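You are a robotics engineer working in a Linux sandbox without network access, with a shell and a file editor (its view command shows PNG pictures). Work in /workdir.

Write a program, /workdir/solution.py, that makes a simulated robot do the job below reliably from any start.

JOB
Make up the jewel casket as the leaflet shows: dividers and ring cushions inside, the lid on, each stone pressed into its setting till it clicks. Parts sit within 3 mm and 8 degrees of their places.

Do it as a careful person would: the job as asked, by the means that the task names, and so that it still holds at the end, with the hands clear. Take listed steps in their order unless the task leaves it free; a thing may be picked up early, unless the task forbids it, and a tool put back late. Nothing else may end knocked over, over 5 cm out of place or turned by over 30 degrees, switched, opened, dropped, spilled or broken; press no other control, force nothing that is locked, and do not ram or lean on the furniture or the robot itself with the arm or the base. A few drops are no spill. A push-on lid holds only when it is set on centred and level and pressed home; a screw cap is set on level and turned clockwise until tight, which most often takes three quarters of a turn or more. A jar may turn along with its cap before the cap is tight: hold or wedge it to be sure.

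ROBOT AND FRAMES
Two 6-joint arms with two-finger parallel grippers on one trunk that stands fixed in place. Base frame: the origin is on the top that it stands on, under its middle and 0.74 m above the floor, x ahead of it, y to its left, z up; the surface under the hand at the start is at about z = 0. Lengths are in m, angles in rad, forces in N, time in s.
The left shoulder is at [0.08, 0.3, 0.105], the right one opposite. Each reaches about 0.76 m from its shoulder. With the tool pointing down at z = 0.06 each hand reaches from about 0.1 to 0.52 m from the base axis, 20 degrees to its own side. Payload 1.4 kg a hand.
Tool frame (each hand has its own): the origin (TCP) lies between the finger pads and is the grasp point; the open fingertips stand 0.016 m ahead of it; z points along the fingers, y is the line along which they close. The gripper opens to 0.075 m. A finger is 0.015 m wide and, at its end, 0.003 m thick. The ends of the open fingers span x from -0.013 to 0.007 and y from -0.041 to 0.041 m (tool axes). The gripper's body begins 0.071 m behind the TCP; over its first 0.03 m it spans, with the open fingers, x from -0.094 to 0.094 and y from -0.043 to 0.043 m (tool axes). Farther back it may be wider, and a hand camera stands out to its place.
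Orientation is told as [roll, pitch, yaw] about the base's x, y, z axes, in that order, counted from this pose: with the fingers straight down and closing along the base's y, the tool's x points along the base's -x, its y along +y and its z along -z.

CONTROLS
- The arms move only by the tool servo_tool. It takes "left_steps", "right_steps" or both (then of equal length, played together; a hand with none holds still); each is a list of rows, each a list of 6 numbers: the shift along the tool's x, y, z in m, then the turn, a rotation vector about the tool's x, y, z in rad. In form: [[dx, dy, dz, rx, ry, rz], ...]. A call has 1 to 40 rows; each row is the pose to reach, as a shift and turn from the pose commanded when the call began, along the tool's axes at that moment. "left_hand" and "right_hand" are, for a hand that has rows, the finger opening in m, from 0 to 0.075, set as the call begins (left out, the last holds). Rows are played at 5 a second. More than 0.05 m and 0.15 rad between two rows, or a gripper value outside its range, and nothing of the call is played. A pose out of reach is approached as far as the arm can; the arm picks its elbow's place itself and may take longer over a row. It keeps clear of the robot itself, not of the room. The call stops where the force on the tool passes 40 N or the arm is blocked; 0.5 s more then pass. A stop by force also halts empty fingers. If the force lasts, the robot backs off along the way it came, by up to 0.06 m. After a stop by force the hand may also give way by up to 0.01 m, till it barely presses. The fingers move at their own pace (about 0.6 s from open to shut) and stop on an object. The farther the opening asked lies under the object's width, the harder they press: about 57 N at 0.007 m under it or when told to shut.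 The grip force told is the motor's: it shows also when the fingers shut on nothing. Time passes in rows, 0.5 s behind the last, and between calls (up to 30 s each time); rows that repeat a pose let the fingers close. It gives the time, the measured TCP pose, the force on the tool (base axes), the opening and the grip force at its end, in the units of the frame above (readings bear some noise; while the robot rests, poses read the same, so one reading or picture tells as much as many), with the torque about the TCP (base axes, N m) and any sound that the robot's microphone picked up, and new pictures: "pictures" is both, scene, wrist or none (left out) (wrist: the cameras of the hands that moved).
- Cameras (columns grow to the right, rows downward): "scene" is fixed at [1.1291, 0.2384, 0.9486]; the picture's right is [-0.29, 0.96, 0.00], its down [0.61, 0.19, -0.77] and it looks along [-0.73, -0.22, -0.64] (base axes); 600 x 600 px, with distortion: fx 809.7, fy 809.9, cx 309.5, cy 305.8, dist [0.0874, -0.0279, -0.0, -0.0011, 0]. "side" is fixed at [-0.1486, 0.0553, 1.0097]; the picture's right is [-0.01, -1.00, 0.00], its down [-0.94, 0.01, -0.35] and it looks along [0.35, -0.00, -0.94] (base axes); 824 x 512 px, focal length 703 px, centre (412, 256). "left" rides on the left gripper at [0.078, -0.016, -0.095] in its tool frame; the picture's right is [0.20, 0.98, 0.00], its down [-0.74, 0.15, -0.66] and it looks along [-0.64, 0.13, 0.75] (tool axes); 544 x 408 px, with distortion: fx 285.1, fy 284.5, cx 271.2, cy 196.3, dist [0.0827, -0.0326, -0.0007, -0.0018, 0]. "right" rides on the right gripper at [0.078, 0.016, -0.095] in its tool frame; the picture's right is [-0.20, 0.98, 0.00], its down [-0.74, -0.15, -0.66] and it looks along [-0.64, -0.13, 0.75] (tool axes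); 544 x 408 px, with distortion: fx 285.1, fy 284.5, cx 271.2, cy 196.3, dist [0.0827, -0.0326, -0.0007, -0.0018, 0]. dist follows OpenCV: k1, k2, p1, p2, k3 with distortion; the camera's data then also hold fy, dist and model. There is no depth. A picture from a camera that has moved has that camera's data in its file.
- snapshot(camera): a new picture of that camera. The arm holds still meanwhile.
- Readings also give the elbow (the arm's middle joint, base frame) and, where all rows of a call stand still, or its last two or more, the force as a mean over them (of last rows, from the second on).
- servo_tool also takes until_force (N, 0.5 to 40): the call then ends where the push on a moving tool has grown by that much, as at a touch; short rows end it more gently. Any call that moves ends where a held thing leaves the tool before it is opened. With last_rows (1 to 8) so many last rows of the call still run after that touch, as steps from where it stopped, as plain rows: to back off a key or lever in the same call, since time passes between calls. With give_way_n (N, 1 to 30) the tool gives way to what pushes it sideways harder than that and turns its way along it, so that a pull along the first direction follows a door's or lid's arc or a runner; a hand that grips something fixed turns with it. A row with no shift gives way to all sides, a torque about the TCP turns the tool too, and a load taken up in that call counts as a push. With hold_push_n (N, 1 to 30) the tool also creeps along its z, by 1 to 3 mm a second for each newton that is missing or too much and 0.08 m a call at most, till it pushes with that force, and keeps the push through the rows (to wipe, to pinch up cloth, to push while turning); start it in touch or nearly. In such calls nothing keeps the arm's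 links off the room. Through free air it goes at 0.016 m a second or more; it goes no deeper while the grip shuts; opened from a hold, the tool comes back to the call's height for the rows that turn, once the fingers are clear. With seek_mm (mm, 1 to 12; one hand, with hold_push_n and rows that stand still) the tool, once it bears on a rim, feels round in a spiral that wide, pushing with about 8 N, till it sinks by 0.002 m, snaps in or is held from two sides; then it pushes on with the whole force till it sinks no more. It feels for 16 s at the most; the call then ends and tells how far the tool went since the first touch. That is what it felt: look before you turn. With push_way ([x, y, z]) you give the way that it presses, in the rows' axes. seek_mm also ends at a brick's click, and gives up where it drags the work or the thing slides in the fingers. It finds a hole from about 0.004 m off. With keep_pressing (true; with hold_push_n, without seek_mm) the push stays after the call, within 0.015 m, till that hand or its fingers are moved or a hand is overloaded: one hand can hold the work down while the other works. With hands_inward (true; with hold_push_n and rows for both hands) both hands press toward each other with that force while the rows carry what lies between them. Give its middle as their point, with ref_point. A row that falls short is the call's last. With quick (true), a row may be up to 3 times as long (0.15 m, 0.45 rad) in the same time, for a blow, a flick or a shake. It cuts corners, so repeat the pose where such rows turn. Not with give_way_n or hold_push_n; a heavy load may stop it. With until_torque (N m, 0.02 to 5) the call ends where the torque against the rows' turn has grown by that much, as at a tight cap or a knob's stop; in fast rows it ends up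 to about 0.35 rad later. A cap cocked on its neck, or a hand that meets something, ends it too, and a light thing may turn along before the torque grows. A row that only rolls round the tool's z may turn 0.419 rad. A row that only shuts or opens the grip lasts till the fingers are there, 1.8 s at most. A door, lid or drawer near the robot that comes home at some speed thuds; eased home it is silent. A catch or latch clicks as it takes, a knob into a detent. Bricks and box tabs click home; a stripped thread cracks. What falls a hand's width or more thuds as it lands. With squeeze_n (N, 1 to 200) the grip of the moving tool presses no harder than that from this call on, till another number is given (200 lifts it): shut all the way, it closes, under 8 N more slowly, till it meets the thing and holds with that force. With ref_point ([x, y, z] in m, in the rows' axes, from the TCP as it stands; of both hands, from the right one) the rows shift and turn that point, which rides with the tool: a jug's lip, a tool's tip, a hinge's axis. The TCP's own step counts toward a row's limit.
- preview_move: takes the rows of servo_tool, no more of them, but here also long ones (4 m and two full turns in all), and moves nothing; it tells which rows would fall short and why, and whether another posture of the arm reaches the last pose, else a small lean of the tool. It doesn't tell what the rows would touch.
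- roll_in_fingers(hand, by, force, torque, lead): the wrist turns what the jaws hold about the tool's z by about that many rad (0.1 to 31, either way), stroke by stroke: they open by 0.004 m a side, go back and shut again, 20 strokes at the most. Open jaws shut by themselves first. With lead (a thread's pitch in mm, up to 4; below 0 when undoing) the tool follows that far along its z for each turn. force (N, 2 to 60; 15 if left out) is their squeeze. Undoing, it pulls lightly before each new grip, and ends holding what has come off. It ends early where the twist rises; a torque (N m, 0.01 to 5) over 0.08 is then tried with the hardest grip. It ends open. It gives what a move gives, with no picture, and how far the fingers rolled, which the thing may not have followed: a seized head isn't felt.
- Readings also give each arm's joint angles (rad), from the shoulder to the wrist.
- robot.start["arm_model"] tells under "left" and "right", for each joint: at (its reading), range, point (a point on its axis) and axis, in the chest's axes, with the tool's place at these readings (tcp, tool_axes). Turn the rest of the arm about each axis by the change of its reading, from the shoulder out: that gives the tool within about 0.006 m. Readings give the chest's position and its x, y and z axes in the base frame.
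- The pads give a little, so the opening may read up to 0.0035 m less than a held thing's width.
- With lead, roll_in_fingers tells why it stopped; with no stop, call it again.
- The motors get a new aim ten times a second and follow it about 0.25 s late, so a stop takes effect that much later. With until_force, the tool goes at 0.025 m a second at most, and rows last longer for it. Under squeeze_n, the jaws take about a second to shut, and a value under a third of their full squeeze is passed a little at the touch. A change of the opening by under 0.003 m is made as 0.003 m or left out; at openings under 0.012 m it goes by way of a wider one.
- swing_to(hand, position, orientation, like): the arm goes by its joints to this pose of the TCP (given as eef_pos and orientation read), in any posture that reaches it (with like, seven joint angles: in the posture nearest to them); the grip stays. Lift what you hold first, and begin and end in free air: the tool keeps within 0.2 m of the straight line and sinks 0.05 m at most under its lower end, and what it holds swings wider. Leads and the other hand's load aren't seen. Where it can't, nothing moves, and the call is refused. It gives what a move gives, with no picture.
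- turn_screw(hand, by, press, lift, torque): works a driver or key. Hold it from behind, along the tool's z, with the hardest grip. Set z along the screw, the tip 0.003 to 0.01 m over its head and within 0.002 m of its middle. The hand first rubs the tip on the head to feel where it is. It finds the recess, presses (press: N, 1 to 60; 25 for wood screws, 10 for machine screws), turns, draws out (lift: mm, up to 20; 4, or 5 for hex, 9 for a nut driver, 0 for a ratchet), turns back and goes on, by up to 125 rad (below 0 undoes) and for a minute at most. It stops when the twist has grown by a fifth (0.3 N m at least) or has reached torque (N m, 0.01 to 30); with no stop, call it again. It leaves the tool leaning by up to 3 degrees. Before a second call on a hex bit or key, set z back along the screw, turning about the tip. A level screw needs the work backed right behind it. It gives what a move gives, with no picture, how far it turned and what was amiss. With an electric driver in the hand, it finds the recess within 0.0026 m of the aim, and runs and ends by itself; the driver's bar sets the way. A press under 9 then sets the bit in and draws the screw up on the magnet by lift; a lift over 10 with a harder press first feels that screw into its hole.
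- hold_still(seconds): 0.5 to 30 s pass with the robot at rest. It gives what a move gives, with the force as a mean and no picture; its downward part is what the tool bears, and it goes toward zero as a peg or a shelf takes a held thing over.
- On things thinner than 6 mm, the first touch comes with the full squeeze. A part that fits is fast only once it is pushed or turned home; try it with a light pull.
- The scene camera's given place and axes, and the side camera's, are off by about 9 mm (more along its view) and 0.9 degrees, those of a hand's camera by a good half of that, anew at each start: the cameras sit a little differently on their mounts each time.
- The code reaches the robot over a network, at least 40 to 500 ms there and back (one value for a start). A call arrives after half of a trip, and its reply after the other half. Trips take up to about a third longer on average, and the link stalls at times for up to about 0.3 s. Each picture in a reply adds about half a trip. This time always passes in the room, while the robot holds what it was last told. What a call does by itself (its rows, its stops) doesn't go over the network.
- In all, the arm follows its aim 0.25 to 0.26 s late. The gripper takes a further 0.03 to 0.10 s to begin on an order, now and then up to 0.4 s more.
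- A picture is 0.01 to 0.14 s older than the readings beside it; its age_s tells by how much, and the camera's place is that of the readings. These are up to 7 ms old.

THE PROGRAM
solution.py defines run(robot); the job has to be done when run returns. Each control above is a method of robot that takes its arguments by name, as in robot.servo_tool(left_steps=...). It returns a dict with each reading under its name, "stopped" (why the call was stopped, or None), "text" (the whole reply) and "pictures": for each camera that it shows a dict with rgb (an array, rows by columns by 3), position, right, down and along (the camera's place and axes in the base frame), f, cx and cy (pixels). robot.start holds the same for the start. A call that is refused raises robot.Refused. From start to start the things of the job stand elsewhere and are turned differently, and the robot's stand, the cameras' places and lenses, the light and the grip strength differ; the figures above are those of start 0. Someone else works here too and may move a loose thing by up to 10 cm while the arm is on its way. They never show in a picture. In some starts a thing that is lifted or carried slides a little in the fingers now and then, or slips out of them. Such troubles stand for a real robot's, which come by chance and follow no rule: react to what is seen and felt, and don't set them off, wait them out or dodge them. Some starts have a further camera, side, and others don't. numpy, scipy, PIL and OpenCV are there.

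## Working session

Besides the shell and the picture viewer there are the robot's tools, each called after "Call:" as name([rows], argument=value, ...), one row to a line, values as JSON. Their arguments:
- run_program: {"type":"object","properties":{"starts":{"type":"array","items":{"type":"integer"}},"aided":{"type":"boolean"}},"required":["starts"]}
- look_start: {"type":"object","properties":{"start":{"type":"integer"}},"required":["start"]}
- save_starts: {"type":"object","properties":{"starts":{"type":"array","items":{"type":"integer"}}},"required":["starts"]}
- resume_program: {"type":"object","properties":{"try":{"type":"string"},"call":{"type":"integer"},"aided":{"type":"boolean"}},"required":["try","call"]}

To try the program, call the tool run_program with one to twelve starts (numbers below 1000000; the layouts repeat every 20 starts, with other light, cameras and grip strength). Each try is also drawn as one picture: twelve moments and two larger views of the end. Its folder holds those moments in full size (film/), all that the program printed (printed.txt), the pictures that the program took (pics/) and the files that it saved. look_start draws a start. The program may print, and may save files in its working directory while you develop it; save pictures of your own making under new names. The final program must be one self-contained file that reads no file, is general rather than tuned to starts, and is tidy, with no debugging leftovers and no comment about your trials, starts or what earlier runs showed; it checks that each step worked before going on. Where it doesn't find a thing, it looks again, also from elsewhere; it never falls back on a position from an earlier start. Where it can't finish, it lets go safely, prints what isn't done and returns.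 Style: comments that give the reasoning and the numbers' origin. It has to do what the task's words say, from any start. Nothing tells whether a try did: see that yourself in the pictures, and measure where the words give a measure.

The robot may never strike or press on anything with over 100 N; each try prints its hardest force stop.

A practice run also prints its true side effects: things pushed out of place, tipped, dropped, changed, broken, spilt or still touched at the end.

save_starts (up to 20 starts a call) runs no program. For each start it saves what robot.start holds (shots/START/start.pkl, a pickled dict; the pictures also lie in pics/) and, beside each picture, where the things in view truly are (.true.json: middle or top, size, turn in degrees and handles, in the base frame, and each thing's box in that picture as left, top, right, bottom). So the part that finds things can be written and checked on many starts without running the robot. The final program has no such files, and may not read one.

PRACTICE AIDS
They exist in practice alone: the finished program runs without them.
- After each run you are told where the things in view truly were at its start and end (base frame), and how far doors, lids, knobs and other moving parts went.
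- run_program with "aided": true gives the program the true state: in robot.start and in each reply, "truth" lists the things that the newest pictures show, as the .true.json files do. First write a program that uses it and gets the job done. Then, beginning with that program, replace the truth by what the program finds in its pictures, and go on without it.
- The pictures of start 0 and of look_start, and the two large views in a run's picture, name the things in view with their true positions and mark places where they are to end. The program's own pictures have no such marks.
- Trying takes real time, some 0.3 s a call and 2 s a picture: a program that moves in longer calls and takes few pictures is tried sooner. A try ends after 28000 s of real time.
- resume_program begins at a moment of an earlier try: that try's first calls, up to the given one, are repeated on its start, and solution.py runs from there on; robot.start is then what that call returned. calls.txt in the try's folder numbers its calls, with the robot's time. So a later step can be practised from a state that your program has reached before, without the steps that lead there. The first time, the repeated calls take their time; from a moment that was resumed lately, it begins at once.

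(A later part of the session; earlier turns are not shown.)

```bash
cd /workdir; cat src/00* src/10_shapes.py src/20_vision.py 2>/dev/null
```

```text
"""Makes up the jewel casket in the leaflet's order, guided by the two hand cameras.

The arms' readings are some degrees and millimetres off, while the parts fit to about half a
millimetre. So every picture is matched against the outlines of the bench, which calibrates
the arm that took it, and every part is steered by where it is seen to be.

All places are in the bench frame: its origin lies on the table under the middle of the
casket's wooden frame, x runs across the mat toward the leaflet, y along the mat toward the
dividers, z up. Poses are 4 x 4 matrices; a twist is a shift followed by a rotation vector.
"""
import collections
import copy
import itertools

import cv2
import numpy as np
from scipy.spatial.transform import Rotation

MM = 0.001
DEG = np.pi / 180
UP = np.array([0.0, 0.0, 1.0])


# ---------------------------------------------------------------- poses

def pose(position=(0, 0, 0), turn=(0, 0, 0)):
    """The pose with this position and rotation vector. Like the functions that follow, it also
    takes whole arrays of them."""
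    position, turn = np.broadcast_arrays(np.asarray(position, float), np.asarray(turn, float))
    matrix = np.zeros(turn.shape[:-1] + (4, 4))
    turns = Rotation.from_rotvec(turn.reshape(-1, 3).copy()).as_matrix()
    matrix[..., :3, :3] = turns.reshape(turn.shape + (3,))
    matrix[..., :3, 3], matrix[..., 3, 3] = position, 1
    return matrix


def from_twist(twist):
    return pose(twist[..., :3], twist[..., 3:])


def to_twist(matrix):
    shift = matrix[..., :3, 3]
    turn = Rotation.from_matrix(matrix[..., :3, :3].reshape(-1, 3, 3)).as_rotvec()
    return np.concatenate([shift, turn.reshape(shift.shape)], -1)


inverse = np.linalg.inv


def apply(matrix, points):
    shift = matrix[..., :3, 3] if np.ndim(points) == 1 else matrix[..., None, :3, 3]
    return np.asarray(points, float) @ matrix[..., :3, :3].swapaxes(-1, -2) + shift


def flat(x, y, z=0.0, yaw=0.0):
    """A level pose."""
    return pose((x, y, z), np.multiply.outer(yaw, UP))


def raised(matrix, height):
    return pose(np.multiply.outer(height, UP)) @ matrix


def yaw_of(matrix):
    return np.arctan2(matrix[..., 1, 0] - matrix[..., 0, 1], matrix[..., 0, 0] + matrix[..., 1, 1])


def tilt_of(matrix):
    return np.arccos(np.clip(matrix[..., 2, 2], -1, 1))


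def angle_between(first, second):
    trace = (first[..., :3, :3] * second[..., :3, :3]).sum((-1, -2))
    return np.arccos(np.clip((trace - 1) / 2, -1, 1))


def length(vector):
    return np.linalg.norm(vector, axis=-1)


def unit(vector):
    return vector / (length(vector)[..., None] + 1e-12)


def spread(shift, turn):
    """The covariance of a twist from its standard deviations (numbers or triples)."""
    return np.diag(np.r_[np.broadcast_to(shift, 3), np.broadcast_to(turn, 3)] ** 2)


def carry_twist(matrix):
    """The 6 x 6 map of a small twist about a pose's own axes to one about its parent's."""
    turn, (x, y, z) = matrix[:3, :3], matrix[:3, 3]
    lever = np.array([[0, -z, y], [z, 0, -x], [-y, x, 0]])
    return np.block([[turn, lever @ turn], [np.zeros((3, 3)), turn]])


# ---------------------------------------------------------------- shapes
# Things are described as convex solids, given by their corners. The sizes (written in mm)
# are those of the kit and of the gripper, measured by triangulation from the hand cameras.

def block(x0, x1, y0, y1, z0, z1):
    return np.array(list(itertools.product((x0, x1), (y0, y1), (z0, z1))), float) * MM


def oval(a, b, count=32):
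    angle = np.arange(count) * 2 * np.pi / count
    return np.c_[a * np.cos(angle), b * np.sin(angle)]


def cut_square(half, cut):
    return np.array([[sx * (half - cut * k), sy * (half - cut * (1 - k))]
                     for sx in (-1, 1) for sy in (-1, 1) for k in (0, 1)])


def stack(*layers):
    """A solid through several outlines, each given with its height."""
    return np.vstack([np.c_[xy, np.full(len(xy), z)] for xy, z in layers]) * MM


def cabochon(a, b):
    """A stone with a straight girdle under a low dome."""
    layers = (1, 0), (1, 9.6), (0.9, 10.9), (0.7, 12.2), (0.4, 13.3), (0.1, 14)
    return stack(*[(oval(a * scale, b * scale, 20), z) for scale, z in layers])


def rounded_block(a, b, height, radius):
    eighth = unit(np.array(list(itertools.product((0, 1, 2), repeat=3)))[1:])
    corner = np.array([a, b, height / 2]) - radius + eighth * radius
    return np.vstack([corner * signs + UP * height / 2
                      for signs in itertools.product((-1, 1), repeat=3)]) * MM


class Solid:
    """A convex solid, the colour cue that marks its outline, and how far off it can be seen."""

    def __init__(self, corners, cue, sight=0.35, fine=False):
        self.corners, self.cue, self.sight = corners, cue, sight
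        self.fine = fine  # so thin that a wide search would take its neighbour for it


MAT_TOP = 12 * MM
MAT_HALF = np.array([124.5, 309.0]) * MM
MAT_COLOUR = np.array([72.0, 80.0, 74.0])
LEAFLET_HALF, LEAFLET_LENGTH, LEAFLET_LEAN = 0.21, 0.297, 26.5 * DEG  # an A3 sheet on an easel
RIM_TOP = 46 * MM
MAT = Solid(block(-124.8, 123.8, -309.3, 309.3, 11.99, 12), 'mat', sight=0.45)
FRAME = Solid(block(-58.2, 58.2, -80.3, 80.3, 12, 21.3), 'wood')
OPENING = Solid(block(-43.5, 43.5, -65.6, 65.6, 45.19, 45.2), 'lining')
RIBS = [Solid(corners, 'rib', sight=0.22, fine=True)
        for wall in (-1, 1) for side in (-1, 1) for corners in (
            block(side * 2, side * 4.5, wall * 63.8, wall * 61, 16, 37.7),
            block(wall * 41.7, wall * 38.9, -22 + side * 2, -22 + side * 4.5, 16, 37.7),
            block(wall * 41.7, wall * 38.9, 22 + side * 2, 22 + side * 4.5, 16, 37.7))]

# The finger as three cross-sections along the tool's z. Each has the corners front inside,
# front outside, rear inside and rear outside, as (x, distance from the pad's face).
FINGER_SECTIONS = [
    (13.4, [(6.9, -0.1), (6.9, 2.9), (-4.5, -0.1), (-4.5, 0.9)]),
    (-6.6, [(7.0, 0.4), (5.3, 6.8), (-21.9, 0.15), (-21.9, 1.15)]),
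    (-42.0, [(7.0, 2.8), (7.3, 18.7), (-55.7, 3.1), (-55.7, 4.1)]),
    (-66.0, [(8.0, 4.0), (8.0, 24.0), (-92.0, 4.0), (-92.0, 22.0)]),
]
FINGERTIP = 14.5 * MM  # ahead of the TCP, found by touching the mat
HAND_BODY = np.array(  # the gripper's body, then the wrist behind it
    list(itertools.product(np.linspace(-94, 12, 8), np.linspace(-43, 43, 7), (-71, -105)))
    + list(itertools.product(np.linspace(-90, 0, 4), (-45, 0, 45), (-140, -180, -220)))) * MM
HAND_CAMERA = np.array(  # its housing and stalk, as counted from the lens
    list(itertools.product((0, 17, 35), (-18, 0, 18), (0, -19, -38)))
    + list(itertools.product((-25, -50), (-18, 18), (-15, -35)))) * MM
HAND_FACE = block(-94, 0, -60, 60, -72, -66)  # the part of the gripper's body that the camera sees


def finger_solids(gap):
    """Both fingers in the tool frame, each as three solids from the tip back."""
    rings = [np.array([(x, y, z) for x, y in ring]) * MM + (0, gap / 2, 0)
             for z, ring in FINGER_SECTIONS]
    return [Solid(np.vstack(pair) * (1, side, 1), 'finger')
            for pair in zip(rings, rings[1:]) for side in (-1, 1)]


def hand_points(gap, lens):
    """Points all over the hand, closest together at the fingertips, for finding collisions."""
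    rings = np.array([[(x, y, z) for x, y in ring] for z, ring in FINGER_SECTIONS]) * MM
    rings[0, :, 2] = FINGERTIP
    points = []
    for level in (0, 0.15, 0.3, 0.5, 0.75, 1, 1.2, 1.45, 1.7, 2, 2.5, 3):
        k = min(int(level), 2)
        ring = rings[k] + (rings[k + 1] - rings[k]) * (level - k)
        points += [ring[:2] + (ring[2:] - ring[:2]) * share for share in np.linspace(0, 1, 5)]
    finger = np.vstack(points) + (0, gap / 2, 0)
    return np.vstack([finger, finger * (1, -1, 1), HAND_BODY, HAND_CAMERA + lens])


class Obstacle:
    """An upright prism with half sizes (a, b) between two heights; round if b is None."""

    def __init__(self, place, a, b, bottom, top):
        self.into = inverse(place @ pose((0, 0, (bottom + top) / 2)))
        self.half, self.radius = ((0, 0), a) if b is None else ((a, b), 0)
        self.half_height = (top - bottom) / 2
        self.top = apply(place, (0, 0, top))[2]

    def distance(self, points):
        local = np.abs(apply(self.into, points))
        x, y = local[..., 0] - self.half[0], local[..., 1] - self.half[1]
        aside = corner_distance(x, y) - self.radius
        return corner_distance(aside, local[..., 2] - self.half_height)

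    def hides(self, points, eye, margin=-0.2 * MM):
        """Which points lie behind it, taken as a box and grown by the margin."""
        half = np.r_[np.add(self.half, self.radius), self.half_height] + margin
        start = apply(self.into, points)
        ray = apply(self.into, eye) - start + 1e-12
        low, high = (-half - start) / ray, (half - start) / ray
        enter, leave = np.minimum(low, high).max(-1), np.maximum(low, high).min(-1)
        return (leave > np.maximum(enter, 0)) & (enter < 1)


def box(place, a, b, bottom, top):
    """An obstacle with its sizes in mm."""
    return Obstacle(place, a * MM, b and b * MM, bottom * MM, top * MM)


CASKET_BOX = box(np.eye(4), 47, 69, 12, 46)
FRAME_BOX = box(np.eye(4), 58.2, 80.3, 12, 21.3)
MAT_BOX = box(np.eye(4), 124.5, 309.3, 0, 12)
TABLE_BOX = box(np.eye(4), 330, 600, -50, 0)


def corner_distance(x, y):
    """The signed distance from the quarter plane where both x and y are negative."""
    return np.hypot(np.maximum(x, 0), np.maximum(y, 0)) + np.minimum(np.maximum(x, y), 0)


def clearance(places, points, obstacles, enough=0.03):
    """For each pose, how near the points that it carries come to any obstacle."""
    places = np.reshape(places, (-1, 4, 4))
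    room = np.full(len(places), enough)
    # Taken in small clusters, most points are ruled out by the distance of their middle.
    cells = np.unique(np.floor(points / 0.045), axis=0, return_inverse=True)[1].ravel()
    clusters = [points[cells == cell] for cell in range(cells.max() + 1)]
    middles = apply(places, [cluster.mean(0) for cluster in clusters])
    radii = np.array([length(cluster - cluster.mean(0)).max() for cluster in clusters])
    for obstacle in obstacles:
        near = obstacle.distance(middles) - radii < room[:, None]
        for k in np.flatnonzero(near.any(0)):
            close = near[:, k]
            distance = obstacle.distance(apply(places[close], clusters[k])).min(1)
            room[close] = np.minimum(room[close], distance)
    return room


# ---------------------------------------------------------------- pictures

def log_ratio(rgb, first, second):
    """Colour ratios do not change with shade. The 6 keeps the grain of dark pixels small."""
    return np.log((rgb[..., first] + 6) / (rgb[..., second] + 6))


def redness(rgb):
    return log_ratio(rgb, 0, 1)


def blueness(rgb):
    return log_ratio(rgb, 2, 1)


def is_mat(rgb):
    return (redness(rgb) < 0.02) & (redness(rgb) > -0.3) & (np.abs(blueness(rgb) + 0.06) < 0.2)


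# For each cue: a measure that drops from inside an outline to outside, the least drop that
# counts as an edge, and a test of the colours found inside and outside.
CUES = {
    'mat': (lambda c: -redness(c), 0.1, lambda i, o: is_mat(i) & (redness(o) > 0.1)),
    'wood': (redness, 0.1, lambda i, o: is_mat(o) & (redness(i) > 0.1)),
    'lining': (lambda c: -c[..., 0] / 100, 0.15, lambda i, o: blueness(i) > 0.1),
    'rib': (lambda c: log_ratio(c, 0, 2), 0.12, lambda i, o: blueness(o) > 0.05),
    'finger': (lambda c: -np.log(c.mean(-1) + 6), 0.2, lambda i, o: i.mean(-1) < 90),
    'gold': (lambda c: -blueness(c) + redness(c) / 2, 0.1, lambda i, o: blueness(i) < -0.1),
    'divider': (lambda c: log_ratio(c, 0, 2), 0.15, lambda i, o: redness(i) > 0.15),
}


class View:
    """A picture from a hand's camera, with its lens and its pose in the bench frame."""

    def __init__(self, picture, gain):
        self.rgb = picture['rgb'].astype(np.float32) * gain.astype(np.float32)
        self.focal = np.array([picture['f'], picture.get('fy', picture['f'])])
        self.centre = np.array([picture['cx'], picture['cy']])
        self.dist = np.asarray(picture.get('dist', np.zeros(5)), float)
        self.camera = np.eye(4)
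        self.blocked = np.zeros(self.rgb.shape[:2], np.uint8)
        self.blobs = {}  # by colour, filled when first asked for

    @property
    def eye(self):
        return self.camera[:3, 3]

    def project(self, points):
        """Pixels of points, by OpenCV's lens model. Points far outside the view stay outside."""
        local = (np.asarray(points, float) - self.eye) @ self.camera[:3, :3]
        xy = local[..., :2] / np.maximum(local[..., 2:], 1e-3)
        x, y = xy[..., 0], xy[..., 1]
        k1, k2, p1, p2 = self.dist[:4]
        r2 = np.minimum(x * x + y * y, 2.0)
        radial = 1 + k1 * r2 + k2 * r2 * r2
        near = r2 < 2.0
        bent = np.stack([x * radial + near * (2 * p1 * x * y + p2 * (r2 + 2 * x * x)),
                         y * radial + near * (2 * p2 * x * y + p1 * (r2 + 2 * y * y))], -1)
        return np.clip(bent * self.focal + self.centre, -5000, 5000)

    def rays(self, pixels):
        """The directions in which the pixels look."""
        bent = ((np.asarray(pixels, float) - self.centre) / self.focal).reshape(-1, 1, 2)
        xy = cv2.undistortPoints(bent, np.eye(3), self.dist)[:, 0]
        return unit(np.c_[xy, np.ones(len(xy))] @ self.camera[:3, :3].T)

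    def shows(self, pixels, border=4):
        """Which pixels lie in the picture and clear of the hand and of what it holds."""
        rows, columns = self.blocked.shape
        u, v = np.round(pixels[..., 0]).astype(int), np.round(pixels[..., 1]).astype(int)
        inside = (u >= border) & (u < columns - border) & (v >= border) & (v < rows - border)
        return inside & (self.blocked[np.clip(v, 0, rows - 1), np.clip(u, 0, columns - 1)] == 0)

    def without(self, shapes, margin=4):
        """The same view with some convex shapes blocked out, and a margin of pixels round them."""
        other = copy.copy(self)
        other.blocked, other.blobs = self.blocked.copy(), {}
        for corners in shapes:
            hull = cv2.convexHull(np.round(self.project(corners)).astype(np.int32))
            cv2.fillConvexPoly(other.blocked, hull, 1)
            cv2.polylines(other.blocked, [hull], True, 1, 2 * margin)
        return other

    def sample(self, pixels):
        return cv2.remap(self.rgb, pixels.astype(np.float32), None, cv2.INTER_LINEAR,
                         borderMode=cv2.BORDER_REPLICATE)

    def plan(self, height, centre, half, step):
        """The picture laid on a level plane: colours, where they are valid, and their places."""
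        xs, ys = (centre[k] + np.arange(-half[k], half[k], step) for k in (0, 1))
        points = np.stack([*np.meshgrid(xs, ys, indexing='ij'),
                           np.full((len(xs), len(ys)), height)], -1)
        pixels = self.project(points)
        return self.sample(pixels), self.shows(pixels), points


def outline(corners, eye, spacing):
    """Points along the outline of a convex solid, a given angle apart as seen from the eye,
    and the outline's direction at each."""
    rays = corners - eye
    axis = unit(rays.mean(0))
    if (unit(rays) @ axis).min() < 0.2:  # a wide flat solid right under the eye
        axis = -UP
    across = unit(np.cross(axis, (0.36, 0.48, 0.8)))
    depth = np.maximum(rays @ axis, 1e-3)
    image = np.c_[rays @ across, rays @ np.cross(axis, across)] / depth[:, None]
    order = cv2.convexHull((image * 1000).astype(np.float32), returnPoints=False)[:, 0]
    start = corners[order]
    edge = np.roll(start, -1, 0) - start
    angle = np.linalg.norm(edge, axis=1) / np.linalg.norm(start + edge / 2 - eye, axis=1)
    travelled = np.r_[0, np.cumsum(angle)]
    marks = np.arange(spacing / 2, travelled[-1], spacing)
    k = np.searchsorted(travelled, marks) - 1
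    return start[k] + edge[k] * ((marks - travelled[k]) / angle[k])[:, None], unit(edge[k])


def find_edges(view, cue, pixels, normals, reach):
    """How far along each normal the cue's edge lies, in pixels, and where one was found."""
    measure, least, plausible = CUES[cue]
    steps = np.arange(-reach - 3, reach + 3.01, 0.5)
    line = pixels[:, None] + normals[:, None] * steps[:, None]
    along = normals[:, None, ::-1] * (1, -1)
    colours = sum(view.sample(line + along * k) for k in (-1, 0, 1)) / 3
    kernel = np.array([[1, 2, 2, 1, 0, -1, -2, -2, -1]]) / 6
    drop = cv2.filter2D(measure(colours).astype(np.float32), -1, kernel)[:, 6:-6]
    steps = steps[6:-6]
    best = (drop * (1 - 0.4 * (steps / (reach + 1)) ** 2)).argmax(1)
    index = np.arange(len(pixels))
    window = colours[index[:, None], best[:, None] + np.arange(13)]
    inner, outer = window[:, 1:4].mean(1), window[:, -4:-1].mean(1)
    # Blur mixes colours linearly, so the exact place is where their difference changes fastest.
    # Most of the common brightness is left out of it, since shadows lie along many edges.
    common = unit(unit(inner) + unit(outer))
    contrast = inner - outer - 0.7 * common * ((inner - outer) * common).sum(1, keepdims=True)
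    slope = np.maximum(-np.diff((window * contrast[:, None]).sum(2)), 0) ** 2
    slope *= np.hanning(14)[1:-1]
    offset = steps[best] + slope @ (np.arange(12) - 5.5) / 2 / (slope.sum(1) + 1e-9)
    found = (drop[index, best] > least) & (best > 0) & (best < len(steps) - 1)
    return offset, found & plausible(inner, outer)


def match_outline(view, solids, place, reach, hidden=None):
    """Matches the outlines of solids at a place. Gives the model's points, the pixels and normals
    of the edges found for them, and how many points were looked for."""
    eye = apply(inverse(place), view.eye)
    found, sought = [], 0
    for solid in solids:
        if solid.fine and reach > 4:
            continue
        size = np.ptp(solid.corners, axis=0).max()
        points, ways = outline(solid.corners, eye, (2.5 if size < 0.05 else 5) / view.focal[0])
        pixels = view.project(apply(place, points))
        keep = view.shows(pixels) & (np.linalg.norm(points - eye, axis=1) < solid.sight)
        if hidden is not None and keep.any():
            keep &= ~hidden(points, eye, solid)
        if not keep.any():
            continue
        points, ways, pixels = points[keep], ways[keep], pixels[keep]
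        normals = unit(view.project(apply(place, points + ways * 1e-4)) - pixels)[:, ::-1] * (1, -1)
        inward = view.project(apply(place, points + (solid.corners.mean(0) - points) * 1e-3))
        normals *= -np.sign(((inward - pixels) * normals).sum(1, keepdims=True))
        offset, good = find_edges(view, solid.cue, pixels, normals, reach)
        good &= view.shows(pixels + normals * offset[:, None])
        found.append((points[good], (pixels + normals * offset[:, None])[good], normals[good]))
        sought += len(points)
    if not found:
        return np.zeros((0, 3)), np.zeros((0, 2)), np.zeros((0, 2)), 0
    return (*(np.concatenate(column) for column in zip(*found)), sought)


class Fit:
    """The pose that lays the outlines of some solids on the edges in one or more views.

    The guess counts as a measurement with the given covariance. The search narrows from round
    to round (reaches, in pixels). With slack, each view may be off by about that distance.
    Results: place; information, what the edges alone tell of it; count, the number of points
    within a pixel of their edge; share, their part of all points looked for.
    """

    EDGE_NOISE = 0.8  # pixels; thrice the scatter, since neighbouring points err alike

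    def __init__(self, views, solids, guess, covariance, reaches, hidden=None, slack=0.0):
        size = 6 + 3 * len(views)
        prior = np.eye(size) / max(slack, 1e-6) ** 2
        prior[:6, :6] = np.linalg.inv(covariance)
        self.place, shifts = guess, np.zeros((len(views), 3))
        for reach in reaches:
            matches = [match_outline(view, solids, pose(shift) @ self.place, reach, hidden)
                       for view, shift in zip(views, shifts)]
            for _ in range(3):
                normal, gradient, errors = np.zeros((size, size)), np.zeros(size), []
                for k, (view, match) in enumerate(zip(views, matches)):
                    error, slope = self._linearise(view, pose(shifts[k]) @ self.place, *match[:3])
                    rows = np.zeros((len(error), size))
                    rows[:, :6] = slope
                    rows[:, 6 + 3 * k:9 + 3 * k] = slope[:, :3] @ self.place[:3, :3].T
                    weight = 1 / (1 + (error / (reach / 3)) ** 2) ** 2 / self.EDGE_NOISE ** 2
                    normal += rows.T @ (rows * weight[:, None])
                    gradient += rows.T @ (weight * error)
                    errors.append(error)
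                state = np.r_[to_twist(inverse(guess) @ self.place), shifts.ravel()]
                step = -np.linalg.solve(normal + prior, gradient + prior @ state)
                self.place = self.place @ from_twist(step[:6])
                shifts = shifts + step[6:].reshape(-1, 3)
        errors = np.abs(np.concatenate(errors))
        self.shifts = shifts
        self.information = normal[:6, :6]
        self.covariance = np.linalg.inv(normal + prior)[:6, :6]
        self.sought = sum(match[3] for match in matches)
        self.count = int((errors < 1).sum())
        self.share = self.count / max(self.sought, 1)
        self.quality = np.exp(-(errors / 0.7) ** 2).sum() / max(self.sought, 1)

    @staticmethod
    def _linearise(view, place, points, pixels, normals):
        """Each point's distance from its edge, and how that changes with a twist of the place."""
        world = apply(place, points)
        at = view.project(world)
        pull = np.stack([((view.project(world + 1e-5 * axis) - at) * normals).sum(1) / 1e-5
                         for axis in place[:3, :3].T], 1)
        return ((at - pixels) * normals).sum(1), np.c_[pull, np.cross(points, pull)]


def hidden_on_bench(points, eye, solid):
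    """The casket hides what lies behind it; its ribs show only through its opening."""
    if solid.cue == 'rib':
        share = (RIM_TOP - points[:, 2:]) / (eye[2] - points[:, 2:])
        return (np.abs(points + (eye - points) * share)[:, :2] > (41 * MM, 63 * MM)).any(1)
    if solid.corners[:, 2].max() > RIM_TOP - 1.5 * MM:
        return np.zeros(len(points), bool)
    return CASKET_BOX.hides(points, eye)


def hidden_on_fingers(points, eye, solid):
    """Only the fingers' long edges and tips are outlines, not the joints between the solids."""
    joints = np.array([z for z, _ in FINGER_SECTIONS[1:]]) * MM
    return (np.abs(points[:, 2:] - joints) < 1.5 * MM).any(1) | (points[:, 2] < -40 * MM)


def best_pattern_match(field, valid, pattern_at, yaws):
    """Slides turned patterns over a plan. Gives the best sum, its cell and its yaw."""
    field = np.where(valid, field, 0).astype(np.float32)
    best = (-np.inf, None, None)
    for yaw in yaws:
        score = cv2.filter2D(field, -1, pattern_at(yaw), borderType=cv2.BORDER_CONSTANT)
        cell = np.unravel_index(score.argmax(), score.shape)
        best = max(best, (float(score[cell]), cell, yaw), key=lambda entry: entry[0])
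    return best


def turned_grid(half, step, yaw):
    """The cells of a square pattern, in the axes of a thing turned by yaw."""
    ticks = np.arange(-round(half / step), round(half / step) + 1) * step
    x, y = np.meshgrid(ticks, ticks, indexing='ij')
    return x * np.cos(yaw) + y * np.sin(yaw), y * np.cos(yaw) - x * np.sin(yaw)


def is_lining(rgb):
    return (blueness(rgb) > 0.22) & (redness(rgb) < 0.05) & (redness(rgb) > -0.45)


def spot_casket(view, centre):
    """Where the blue inside of the casket lies in a view: its pose and the share of it seen."""
    step = 3 * MM
    colours, valid, points = view.plan(RIM_TOP, centre, (0.25, 0.45), step)

    def pattern(yaw):
        x, y = turned_grid(0.095, step, yaw)
        distance = np.maximum(np.abs(x) - 43 * MM, np.abs(y) - 65 * MM)
        return np.where(distance < 0, 1, np.where(distance < 15 * MM, -1, 0)).astype(np.float32)

    score, cell, yaw = best_pattern_match(is_lining(colours) - 0.3, valid, pattern,
                                          np.arange(-32, 33, 4) * DEG)
    x, y = turned_grid(0.095, step, yaw)
    inside = ((np.abs(x) < 43 * MM) & (np.abs(y) < 65 * MM)).astype(np.float32)
    blue = cv2.filter2D((is_lining(colours) & valid).astype(np.float32), -1, inside / inside.sum())
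    return flat(*points[cell][:2], 0, yaw), blue[cell]


def spot_leaflet(views):
    """The pose of the leaflet's foot: a line of its width with wood before it and paper behind."""
    step, wood = 2 * MM, 0
    for view in views:
        colours, valid, points = view.plan(0, (0.19, 0), (0.07, 0.42), step)
        valid &= (length(points - view.eye) < 0.5) & ~CASKET_BOX.hides(points, view.eye)
        wood = wood + valid * np.clip((log_ratio(colours, 0, 2) - 0.28) / 0.12, -1, 1)

    def pattern(yaw):
        x, y = turned_grid(0.235, step, yaw)
        paper = (x > 0) & (np.abs(y) < LEAFLET_HALF)
        return (np.where(paper, -1, 1) * (np.abs(x) < 8 * MM)).astype(np.float32)

    _, cell, yaw = best_pattern_match(wood, True, pattern, np.arange(-15, 15.1, 1) * DEG)
    return flat(*points[cell][:2], 0, yaw)
```

```bash
cd /workdir; cat src/25_blobs.py src/30_model.py
```

```text
# ---------------------------------------------------------------- stones and cushions in pictures

# For each colour: its typical redness and blueness once the picture is balanced on the mat, and
# a looser test that also takes in the glossy sides, which mirror the table.
COLOURS = {
    'turquoise': ((-0.8, 0.0), lambda red, blue: (red < -0.25) & (blue < 0.25)),
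    'lapis': ((-0.25, 0.75), lambda red, blue: blue > 0.08 + np.maximum(-red, 0) / 2),
    'amethyst': ((0.38, 0.6), lambda red, blue: (blue > 0.08) & (red > 0)),
    'carnelian': ((0.76, -0.62), lambda red, blue: (red > 0.6) & (blue < -0.2)),
    'cushion': ((0.77, 0.07), lambda red, blue: (red > 0.35) & (np.abs(blue - 0.03) < 0.18)),
}


def chroma(rgb):
    return np.stack([redness(rgb), blueness(rgb)], -1)


def colour_cue(typical):
    return lambda c: chroma(c) @ unit(np.array(typical)), 0.08, lambda inner, outer: True


CUES.update({name: colour_cue(typical) for name, (typical, _) in COLOURS.items()})


class Blob:
    """A patch of one colour, kept as the planes through the eye that touch it all round.
    The convex thing behind the patch touches each of these planes too."""

    WAYS = oval(1, 1, 36)

    def __init__(self, view, colour, pixels):
        self.view, self.eye = view, view.eye
        # The outermost pixels in each direction are moved onto the exact edge.
        lead = pixels @ self.WAYS.T
        weight = np.exp(2 * (lead - lead.max(0)))
        rim = weight.T @ pixels / weight.sum(0)[:, None]
        rim += self.WAYS * (lead.max(0) - (rim * self.WAYS).sum(1))[:, None]
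        offset, found = find_edges(view, colour, rim, self.WAYS, 2.5)
        rim += self.WAYS * np.where(found, offset, 0)[:, None]
        rays = view.rays(rim)
        self.ray = unit(rays.mean(0))
        self.radius = length(rays - self.ray).mean()  # as an angle
        normals = unit(np.cross(rays, view.rays(rim + self.WAYS[:, ::-1] * (1, -1))))
        normals *= np.sign(((rays - self.ray) * normals).sum(1, keepdims=True))
        clear = found & view.shows(rim[:, None] + oval(1.5, 1.5, 4), 2).all(1)
        self.rays, self.normals = rays[clear], normals[clear]

    def drop_hidden_planes(self, middle, obstacles):
        """Where something stands before the thing, the patch ends at that outline instead."""
        points = self.eye + self.rays * length(middle - self.eye)
        clear = np.ones(len(points), bool)
        for obstacle in obstacles:
            if obstacle.top > middle[2]:
                clear &= ~obstacle.hides(points, self.eye, 1.5 * MM)
        self.rays, self.normals = self.rays[clear], self.normals[clear]

    def at_height(self, height):
        return self.eye + self.ray * (height - self.eye[2]) / self.ray[2]

    def miss(self, point):
        """How far the patch's middle lies beside a point."""
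        return length(np.cross(point - self.eye, self.ray))

    @property
    def whole(self):
        return len(self.normals) / len(self.WAYS)


def find_blobs(view, colour):
    if colour in view.blobs:
        return view.blobs[colour]
    typical, test = COLOURS[colour]
    tints = chroma(cv2.GaussianBlur(view.rgb, (0, 0), 0.7))
    mask = (test(tints[..., 0], tints[..., 1]) & (view.blocked == 0)).astype(np.uint8)
    square = np.ones((3, 3), np.uint8)
    mask = cv2.morphologyEx(mask, cv2.MORPH_OPEN, square)
    count, labels = cv2.connectedComponents(cv2.dilate(mask, square))  # bridges the cushion's slit
    labels *= mask
    blobs = view.blobs[colour] = []
    for label in np.flatnonzero(np.bincount(labels.ravel(), minlength=count)[1:] >= 30) + 1:
        pixels = np.argwhere(labels == label)
        if np.linalg.norm(np.median(tints[tuple(pixels.T)], axis=0) - typical) < 0.38:
            blobs.append(Blob(view, colour, pixels[:, ::-1].astype(float)))
    return blobs


def fit_blobs(corners, blobs, guesses, covariance, floors=None):
    """Moves a convex shape from each guess until it touches the planes of some blobs.

    Each guess also counts as a measurement, with the covariance of a twist about its own axes.
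    Each patch may be swollen or shrunk by blur, and each view but the last, which is the one that
    the arm steers by, shifted by about 0.7 mm. Given the heights of some floors, the shape's
    lowest corner is drawn to the nearest one.
    Gives the poses and their costs (robust sums of squared errors, in standard deviations).
    """
    normals = np.vstack([blob.normals for blob in blobs])
    eyes = np.vstack([np.tile(blob.eye, (len(blob.normals), 1)) for blob in blobs])
    owner = np.repeat(np.eye(len(blobs)), [len(blob.normals) for blob in blobs], axis=0)
    pixel = np.linalg.norm(guesses[0][:3, 3] - eyes, axis=1) / 285
    nuisance = np.hstack([owner[:, :-1] * column[:, None] * 0.7 * MM for column in normals.T]
                         + [owner * pixel[:, None] / 3])
    # Glossy rims mirror what is behind them, so patches come out small: by half a pixel on top,
    # and by more, and less evenly, on the underside.
    under = np.clip(0.3 - 2 * normals[:, 2], 0, 1)
    noise = (0.5 + 0.7 * under) * pixel
    heights = (normals * eyes).sum(1) + (0.5 + 0.6 * under) * pixel
    if floors is not None:  # one more plane, which no view's errors affect
        normals, noise, heights = np.vstack([normals, -UP]), np.r_[noise, 0.4 * MM], np.r_[heights, 0]
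        nuisance = np.vstack([nuisance, np.zeros(nuisance.shape[1])])
    prior = np.eye(6 + nuisance.shape[1])
    prior[:6, :6] = np.linalg.inv(covariance)
    guesses = np.array(guesses)
    state, middle = np.zeros((len(guesses), len(prior))), corners.mean(0)
    for width in (8, 6, 4, 3, 2, 2, 2, 2, 2):
        moves = np.tile(np.eye(4), (len(guesses), 1, 1))  # the turns are about the middle
        moves[:, :3, :3] = Rotation.from_rotvec(state[:, 3:6]).as_matrix()
        moves[:, :3, 3] = state[:, :3] + middle - moves[:, :3, :3] @ middle
        places = guesses @ moves
        local = normals @ places[:, :3, :3]
        lead = local @ (corners - middle).T
        # A softened maximum, so that the touching point glides along faces and does not jump.
        touch = np.exp((lead - lead.max(2, keepdims=True)) / (0.15 * MM))
        touch = touch @ (corners - middle) / touch.sum(2, keepdims=True)
        error = lead.max(2) + local @ middle + places[:, :3, 3] @ normals.T - heights
        error += state[:, 6:] @ nuisance.T
        if floors is not None:
            gaps = error[:, -1:] + floors
            error[:, -1] = np.take_along_axis(gaps, np.abs(gaps).argmin(1)[:, None], 1)[:, 0]
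        slope = np.concatenate([normals @ guesses[:, :3, :3],
                                np.cross(touch, local) @ moves[:, :3, :3].transpose(0, 2, 1),
                                np.broadcast_to(nuisance, (len(state), *nuisance.shape))], 2)
        ratio = (error / noise / width) ** 2
        costs = width ** 2 * np.log1p(ratio).sum(1) + ((state @ prior) * state).sum(1)
        pull = (slope / (noise ** 2 * (1 + ratio))[..., None]).transpose(0, 2, 1)
        state -= np.linalg.solve(pull @ slope + prior,
                                 pull @ error[..., None] + (state @ prior)[..., None])[..., 0]
    return places, costs


# ---------------------------------------------------------------- the arm's model

JOINTS = [0, 1, 3, 4, 5, 6]  # the readings list seven; the third does not exist on this arm
TOOL_DOWN = np.diag([-1.0, 1.0, -1.0])  # the tool's axes at roll, pitch and yaw 0


def tool_pose(position, yaw=0.0, pitch=0.0, roll=0.0):
    matrix = pose(position)
    matrix[:3, :3] = Rotation.from_euler('xyz', (roll, pitch, yaw)).as_matrix() @ TOOL_DOWN
    return matrix


class Chain:
    """An arm's nominal kinematics in the base frame, from robot.start['arm_model']."""

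    def __init__(self, model, chest):
        self.axes = unit(np.array(model['axis'], float)[JOINTS])
        self.points = np.array(model['point'], float)[JOINTS] + chest
        self.zero = np.array(model['at'], float)[JOINTS]
        self.limits = np.array(model['range'], float)[JOINTS]
        self.tool = pose(np.array(model['tcp']) + chest)
        self.tool[:3, :3] = Rotation.from_matrix(np.array(model['tool_axes']).T).as_matrix()

    def forward(self, angles):
        """The tool's pose, and each joint's axis and a point on it."""
        turns = pose(self.points, (angles - self.zero)[..., None] * self.axes) @ pose(-self.points)
        for k in range(1, 6):
            turns[..., k, :, :] = turns[..., k - 1, :, :] @ turns[..., k, :, :]
        axes = (turns[..., :3, :3] @ self.axes[..., None])[..., 0]
        points = (turns[..., :3, :3] @ self.points[..., None])[..., 0] + turns[..., :3, 3]
        return turns[..., 5, :, :] @ self.tool, axes, points

    def jacobian(self, angles):
        """The tool's pose, and how its shift and turn in the base frame follow each joint."""
        tool, axes, points = self.forward(angles)
        shifts = np.cross(axes, tool[..., None, :3, 3] - points)
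        return tool, np.concatenate([shifts, axes], -1).swapaxes(-1, -2)

    def solve(self, targets, seed=None):
        """Joint angles for tool poses, elbow up and whatever the limits, and which were found."""
        shape, targets = targets.shape[:-2], targets.reshape(-1, 4, 4)
        angles = self._seed(targets) if seed is None else np.tile(seed, (len(targets), 1))
        unsolved = np.arange(len(targets))
        for _ in range(20):
            tool, slope = self.jacobian(angles[unsolved])
            error = to_twist(targets[unsolved] @ inverse(tool))
            error[:, :3] = targets[unsolved, :3, 3] - tool[:, :3, 3]
            back = slope.swapaxes(1, 2)
            step = np.linalg.solve(back @ slope + 1e-5 * np.eye(6), back @ error[..., None])[..., 0]
            angles[unsolved] += step / np.maximum(np.abs(step).max(1, keepdims=True) / 0.4, 1)
            unsolved = unsolved[np.abs(error).max(1) > 1e-4]
            if not len(unsolved):
                break
        found = ~np.isin(np.arange(len(targets)), unsolved)
        return angles.reshape(shape + (6,)), found.reshape(shape)

    def _seed(self, targets):
        """A half-bent arm that points at the wrist's place, with the hand rolled to suit."""
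        wrist = apply(targets, (-0.044, 0, -0.2)) - self.points[0]
        bearing = np.arctan2(wrist[:, 1], wrist[:, 0])
        roll = (yaw_of(targets[:, :3, :3] @ TOOL_DOWN) - bearing + np.pi) % (2 * np.pi) - np.pi
        angles = np.tile([0, 0.3, 1.6, 1.2, np.pi / 2, 0], (len(targets), 1))
        angles[:, 0] = bearing * np.sign(self.axes[0, 2])
        angles[:, 5] = roll * np.sign(self.axes[5, 2])
        return angles

    def margin(self, angles):
        return np.minimum(angles - self.limits[:, 0], self.limits[:, 1] - angles).min(-1)

    def load(self, angles):
        """The torque of the arm's own weight about each joint, from rough link masses in kg."""
        tool, axes, points = self.forward(angles)
        shoulder, elbow, pitch, yaw, roll = np.moveaxis(points, -2, 0)[1:]
        masses = [(1.15, (shoulder + elbow) / 2), (0.7, (elbow + pitch) / 2), (0.45, yaw),
                  (0.37, roll), (0.75, apply(tool, (-0.035, 0, -0.1)))]
        torque = np.zeros(np.shape(angles))
        for link, (mass, middle) in enumerate(masses, start=2):
            moment = np.cross(middle[..., None, :] - points[..., :link, :], -9.81 * mass * UP)
            torque[..., :link] += (axes[..., :link, :] * moment).sum(-1)
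        return torque


class Calibration:
    """A Kalman filter for where the hand truly is, given the joint readings.

    Its 28 states are errors of: the arm's base (a twist), the joints' zeros, the hand on its
    flange (a twist), the stiffness of four joints, and what else holds only near the present
    posture. The spreads and the two tables below come from fitting these states to views of
    the bench; they leave about 0.4 mm and 0.1 degrees.
    """

    BASE, ZEROS, FLANGE, FLEX, LOCAL = (slice(0, 6), slice(6, 12), slice(12, 18), slice(18, 22),
                                        slice(22, 28))
    FLEX_PER_NM = np.array([0, 0.07, 0.06, 0.48, 0.28, 0]) * DEG
    BACKLASH = np.array([0.1, 0.02, 0.01, 0.02, 0.05, 0.06]) * DEG
    LOCAL_SPREAD = np.array([0.08, 0.06, 0.08, 0.12, 0.12, 0.15]) * DEG

    def __init__(self, chain):
        self.chain = chain
        self.base = np.eye(4)
        self.state = np.zeros(28)
        self.covariance = np.diag(np.r_[
            np.array([30, 30, 5]) * MM, np.array([0.3, 0.7, 6]) * DEG,
            np.array([0.6, 0.9, 0.9, 2.5, 2.0, 2.2]) * DEG,
            np.array([0.6, 0.8, 1.0]) * MM, np.full(3, 0.3 * DEG),
            np.array([0.04, 0.1, 0.2, 0.25]) * DEG, self.LOCAL_SPREAD] ** 2)
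        self.sense = np.zeros(6)  # the side of its backlash that each joint last drove on

    def travel(self, change):
        """The further the joints have turned, the less of the local errors still holds."""
        self.sense = np.clip(self.sense + change / 0.003, -1, 1)
        keep = np.ones(28)
        keep[self.LOCAL] = np.exp(-np.linalg.norm(change) / 0.8 - 0.01)
        self.state *= keep
        self.covariance *= np.outer(keep, keep)
        self.covariance[self.LOCAL, self.LOCAL] += np.diag(
            (1 - keep[self.LOCAL] ** 2) * self.LOCAL_SPREAD ** 2)

    def _joint_errors(self, angles):
        flex = self.FLEX_PER_NM + np.r_[0, self.state[self.FLEX], 0]
        return (self.state[self.ZEROS] + self.state[self.LOCAL] - self.BACKLASH * self.sense
                + flex * self.chain.load(angles))

    def ends(self):
        return self.base @ from_twist(self.state[self.BASE]), from_twist(self.state[self.FLANGE])

    def tool(self, angles):
        """The true pose of the tool in the bench frame at these readings."""
        base, flange = self.ends()
        return base @ self.chain.forward(angles + self._joint_errors(angles))[0] @ flange

    def angles_for(self, targets, seed=None):
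        """The readings at which the tool truly has these poses, and how far the joints then are
        from their ends (-1 for a pose that is too far away)."""
        base, flange = self.ends()
        angles, found = self.chain.solve(inverse(base) @ targets @ inverse(flange), seed)
        angles = angles - self._joint_errors(angles - self.state[self.ZEROS])
        return angles, np.where(found, self.chain.margin(angles), -1.0)

    def _slope(self, angles):
        """How each state moves the hand, as a twist in the bench frame."""
        base, _ = self.ends()
        tool, axes, points = self.chain.forward(angles + self._joint_errors(angles))
        joints = carry_twist(base) @ np.r_[np.cross(points, axes).T, axes.T]
        return np.hstack([carry_twist(base), joints, carry_twist(base @ tool),
                          (joints * self.chain.load(angles))[:, 1:5], joints])

    def doubt(self, angles):
        """The covariance of the hand's pose, as a twist in the bench frame."""
        slope = self._slope(angles)
        return slope @ self.covariance @ slope.T

    def correct(self, angles, fit):
        """Takes in a fit of the bench that was made with the doubt above as its covariance.

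        Where the bench seems shifted one way, the hand is off the other way. The fit has
        already weighed the picture against the prediction, so its result is passed on to the
        states in full.
        """
        slope = self._slope(angles)
        doubt = slope @ self.covariance @ slope.T
        gain = self.covariance @ slope.T @ np.linalg.inv(doubt)
        self.state -= gain @ to_twist(fit.place)
        self.covariance -= gain @ (doubt - fit.covariance) @ gain.T
```

```bash
cd /workdir; cat src/40_arm.py
```

```text
# ---------------------------------------------------------------- moving an arm

WIDE_OPEN = 0.075
TRAVEL_HEIGHT = 0.115  # the fingertips then pass 2 cm over a stone on the knob of the closed lid
LIMIT_MARGIN = 0.025  # rad kept from a joint's end, so that small corrections remain possible
STIFFNESS = np.array([80, 80, 80, 10, 10, 10.0])  # N m per rad, from each joint's give under load
STEP = 2.5 * MM  # a little more than the joints' friction swallows
MOST_LAG = np.r_[3 * MM, 3 * MM, 2.5 * MM, np.full(3, 1.2 * DEG)]  # about 1.5 N and 0.2 N m
RUBBING_LAG = MOST_LAG * (3, 3, 1, 1, 1, 1)


class Trouble(Exception):
    """A step did not work out; the text says what was seen or felt."""


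def between(start, end, share):
    """The pose at this share of the straight way from one pose to another."""
    return start @ from_twist(np.multiply.outer(share, to_twist(inverse(start) @ end)))


class Arm:
    """One arm with its hand and camera. Its poses are the true ones, in the bench frame."""

    def __init__(self, robot, side):
        self.robot, self.side = robot, side
        self.chain = Chain(robot.start['arm_model'][side], np.array(robot.start['chest position']))
        self.calibration = Calibration(self.chain)
        self.reply = robot.start
        self.angles = self._read_angles()
        self.aim = self.angles  # where the arm would be if nothing held it back
        self.thrust = np.zeros(6)  # the part of the aim that is meant as a push
        self.heard = ''
        self.load = None  # the part in the fingers
        picture = robot.start['pictures'][side]
        axes = np.column_stack([picture[key] for key in ('right', 'down', 'along')])
        camera = pose(picture['position'], Rotation.from_matrix(axes).as_rotvec())
        self.mount = inverse(self.chain.forward(self.angles)[0]) @ camera
        self.mount_doubt = spread(np.array([4, 4, 8]) * MM, 0.35 * DEG)
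        self.mount_views = []
        self.gain = np.ones(3)
        self.placed = False  # whether it knows where the bench is

    def _read_angles(self):
        """The joint angles behind the read pose, which has more digits than they have."""
        roll, pitch, yaw = self.reply[self.side + '_orientation']
        rough = np.array(self.reply[self.side + '_joint angles'])[JOINTS]
        read = tool_pose(self.reply[self.side + '_eef_pos'], yaw, pitch, roll)
        exact, found = self.chain.solve(read, rough)
        return exact if found else rough

    @property
    def tool(self):
        return self.calibration.tool(self.angles)

    @property
    def gap(self):
        return self.reply[self.side + '_finger_gap']

    @property
    def foot(self):
        """Where the arm's first axis stands."""
        return apply(self.calibration.ends()[0], self.chain.points[0]) * (1, 1, 0)

    def hand(self, gap=WIDE_OPEN):
        return hand_points(gap, self.mount[:3, 3])

    # ------------------------------------------------------------ postures

    def margins(self, tools):
        return self.calibration.angles_for(tools)[1]

    def posture(self, target, margin=LIMIT_MARGIN):
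        """Readings for a pose, or for the nearest with the same TCP. The wrist's pitch ends at
        88 degrees, so high or far away the fingers have to point outward."""
        axis = unit(np.cross(target[:3, 3] - self.foot, UP))
        leans = np.arange(0, 70, 2)[:, None] * DEG
        leaning = pose(target[:3, 3], axis * leans) @ pose(-target[:3, 3]) @ target
        angles, margins = self.calibration.angles_for(leaning)
        angles[:, 5] = np.clip(angles[:, 5], *(self.chain.limits[5] + (0.03, -0.03)))
        usable = (margins != -1) & (self.chain.margin(angles) > margin)
        if not usable.any():
            raise Trouble(f'the {self.side} arm cannot reach that far')
        return angles[usable.argmax()]

    def aim_at(self, point, distance, roll=0.0):
        """Readings that point the fingers at a point from this far, as upright as possible, or
        None. The camera's clearest view is of what lies that way."""
        outward = point - self.foot
        leans = np.arange(0, 55, 5)[:, None] * DEG
        tools = (pose(point, unit(np.cross(outward, UP)) * leans)
                 @ tool_pose(UP * distance, np.arctan2(outward[1], outward[0]) + roll))
        angles, margins = self.calibration.angles_for(tools)
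        usable = (margins > LIMIT_MARGIN) & (tools[:, 2, 3] > TRAVEL_HEIGHT - 5 * MM)
        return angles[usable.argmax()] if usable.any() else None

    def _joint_steps(self, start, end, stride):
        """Even steps between two postures, short enough for servo_tool's 0.05 m and 0.15 rad."""
        probes = self.chain.forward(np.linspace(start, end, 9))[0]
        moves = to_twist(inverse(probes[:-1]) @ probes[1:])
        count = 8 * max(length(moves[:, :3]).max() / stride, length(moves[:, 3:]).max() / 0.13)
        return list(np.linspace(start, end, int(count) + 2)[1:])

    def _route(self, stations):
        """Readings that lead by the joints through some postures without sagging on the way."""
        path = [self.angles]
        for station in stations:
            for step in self._joint_steps(path[-1], station, 0.1):
                place = self.calibration.tool(step)
                sagging = TRAVEL_HEIGHT - 5 * MM - place[2, 3]
                lifted = self.posture(raised(place, sagging)) if sagging > 0 else step
                path += self._joint_steps(path[-1], lifted, 0.035)
        return path[1:]

    # ------------------------------------------------------------ calls to the robot

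    def send(self, rows, gap=None, **options):
        """One call of servo_tool."""
        options[self.side + '_steps'] = np.asarray(rows, float).tolist()
        if gap is not None:
            options[self.side + '_hand'] = float(np.clip(gap, 0, WIDE_OPEN))
        self.reply = self.robot.servo_tool(**options)
        angles = self._read_angles()
        self.calibration.travel(angles - self.angles)
        self.angles = angles
        self.heard += str(self.reply.get('heard') or '')
        if self.reply['stopped']:  # the robot then takes the measured pose as its command
            self.aim, self.thrust = self.angles, np.zeros(6)
            raise Trouble(f'the {self.side} arm was {self.reply["stopped"]}')

    def set_gap(self, gap, **options):
        """The fingers take up to 1 s from open to shut, and start up to 0.5 s late."""
        self.send(np.zeros((3 + int(abs(self.gap - gap) / 0.015), 6)), gap, **options)

    def _follow(self, path, **options):
        """Plays a list of joint readings. Rows count from the last command."""
        for first in range(0, len(path), 20):
            steps = np.array(path[first:first + 20])
            origin = inverse(self.chain.forward(self.aim)[0])
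            self.send(to_twist(origin @ self.chain.forward(steps)[0]), **options)
            self.aim = steps[-1]

    def _fly(self, path, **options):
        """In free air the rows are counted from the read pose, which cancels the sag so far."""
        self.aim, self.thrust = self.angles + self.thrust, np.zeros(6)
        self._follow(path, **options)

    # ------------------------------------------------------------ through free air

    def move(self, target, stride=0.015, **options):
        """Goes straight to a pose, with the fingers leaning where the reach requires it."""
        start, path = self.tool, [self.angles]
        count = int(length(target[:3, 3] - start[:3, 3]) / stride) + 1
        for place in between(start, target, np.arange(1, count + 1) / count):
            path += self._joint_steps(path[-1], self.posture(place, 0.003), 1.3 * stride)
        self._fly(path[1:], **options)

    def rise(self):
        missing = TRAVEL_HEIGHT - self.tool[2, 3]
        if missing > 4 * MM:
            self.move(raised(self.tool, missing), stride=0.02)

    def swing(self, angles, obstacles, **options):
        """Goes to a posture above all that lies on the bench. The joints' own way is an arc; if
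        that comes near something tall, the hand goes by a point nearer to the shoulder."""
        self.rise()
        hand = self.hand()
        halfway = self.calibration.tool((self.angles + angles) / 2)
        inward = unit((self.foot - halfway[:3, 3]) * (1, 1, 0))
        routes = []
        for detour in (0, 0.04, 0.08, -0.05):
            via = [self.posture(pose(inward * detour + UP * 0.02) @ halfway)] if detour else []
            path = self._route(via + [angles])
            room = clearance(self.calibration.tool(np.array(path)), hand, obstacles)
            routes.append((room.min(), path))
            if room.min() > min(0.015, room[0], room[-1]) - MM:
                break
        self._fly(max(routes, key=lambda route: route[0])[1], **options)

    def travel(self, target, obstacles, **options):
        """Goes to a pose from straight above."""
        above = raised(target, max(TRAVEL_HEIGHT - target[2, 3], 0))
        self.swing(self.posture(above), obstacles, **options)
        self.move(target, stride=0.02)

    # ------------------------------------------------------------ in and near touch

    def creep(self, target, force=0.0, most_lag=MOST_LAG):
        """A small, exact move that is safe in touch, with a downward push in N.

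        Friction leaves the arm short of its aim, so that lag is added to the next aim; but only
        up to a limit, lest the push on whatever blocks the way add up. The push itself comes
        from aiming each joint as far ahead as its stiffness needs for its share of the force.
        """
        slope = self.chain.jacobian(self.angles)[1]
        lag = np.clip(slope @ (self.aim - self.thrust - self.angles), -most_lag, most_lag)
        angles, margin = self.calibration.angles_for(target, self.angles)
        if margin < -0.03:
            raise Trouble(f'the {self.side} arm cannot reach that far')
        self.thrust = -force * slope[2] / STIFFNESS
        aim = angles + np.linalg.solve(slope, lag) + self.thrust
        self._follow(self._joint_steps(self.aim, aim, 0.012) + [aim])

    def ease(self):
        """Takes every push back; else the hand would spring as soon as the fingers open."""
        path = self._joint_steps(self.aim, self.angles, 0.012)
        self.thrust = np.zeros(6)
        self._follow(path)

    def lower(self, target, feel=(), push=1.0):
        """Goes down to a pose in small steps. As no joint reverses on the way, the tool keeps
        within 0.3 mm of the line. Where it comes to bear on something, it adds the push (N), and
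        then rubs toward each shift in feel until it sinks again. Gives the height that is left."""
        shifts, aside, stalls = iter(feel), np.zeros(3), 0
        for _ in range(120):
            left = self.tool[2, 3] - target[2, 3]
            if left < 0.5 * MM:
                break
            self.creep(pose(aside + UP * max(left - STEP, 0)) @ target, push * (stalls > 0),
                       RUBBING_LAG if stalls >= 3 else MOST_LAG)
            sunk = left - (self.tool[2, 3] - target[2, 3])
            note('      lower', self, target, sunk=round(sunk * 1e3, 1), aside=aside * 1e3)  #D
            stalls = 0 if sunk > min(0.7 * MM, left / 2) else stalls + 1
            if stalls == 0 and aside.any():
                aside = (self.tool[:3, 3] - target[:3, 3]) * (1, 1, 0)
            if stalls >= 2 and left < 1.2 * MM:
                break
            if stalls and stalls % 3 == 0:
                aside = next(shifts, None)
                if aside is None:
                    break
        return self.tool[2, 3] - target[2, 3]

    # ------------------------------------------------------------ the camera

    def _view(self, picture, tool, gap):
        view = View(picture, self.gain)
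        view.camera = tool @ self.mount
        hand = [solid.corners for solid in finger_solids(gap)] + [HAND_FACE]
        return view.without([apply(tool, corners) for corners in hand], 3)

    def picture(self):
        """A view from the hand's camera, posed as the calibration expects."""
        self.send(np.zeros((1, 6)), pictures='wrist')
        view = self._view(self.reply['pictures'][self.side], self.tool, self.gap)
        self._calibrate_mount(view)
        return view

    def blank_view(self):
        """The geometry of a view with open fingers, in the tool frame, for planning."""
        return self._view(self.robot.start['pictures'][self.side], np.eye(4), WIDE_OPEN)

    def _calibrate_mount(self, view):
        """The camera sits some millimetres off its stated place; the empty fingers show where.
        A few views at different openings fix it to about 0.1 mm."""
        opening = round(self.gap, 2)
        if self.load is not None or self.gap < 0.01 or self.mount_views.count(opening) >= 3:
            return
        in_hand = copy.copy(view)
        in_hand.camera, in_hand.blocked = self.mount, np.zeros_like(view.blocked)
        fit = Fit([in_hand], finger_solids(self.gap), np.eye(4), self.mount_doubt,
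                  (6, 3, 2) if self.mount_views else (30, 20, 12, 6, 3, 2), hidden_on_fingers)
        if fit.share > 0.35:
            self.mount, self.mount_doubt = inverse(fit.place) @ self.mount, fit.covariance
            self.mount_views.append(opening)
            view.camera = self.tool @ self.mount
            view.blocked = self._view(self.reply['pictures'][self.side], self.tool, self.gap).blocked

    def balance_colours(self, view):
        """Scales the colour channels so that the mat always looks the same, whatever the light."""
        colours, valid, points = view.plan(MAT_TOP, (0, 0), MAT_HALF - 0.01, 4 * MM)
        valid &= (np.abs(points[..., :2]) > (0.065, 0.09)).any(-1) & is_mat(colours)
        if valid.sum() > 100:
            change = MAT_COLOUR / np.median(colours[valid], axis=0)
            self.gain = self.gain * change
            view.rgb *= change.astype(np.float32)
```

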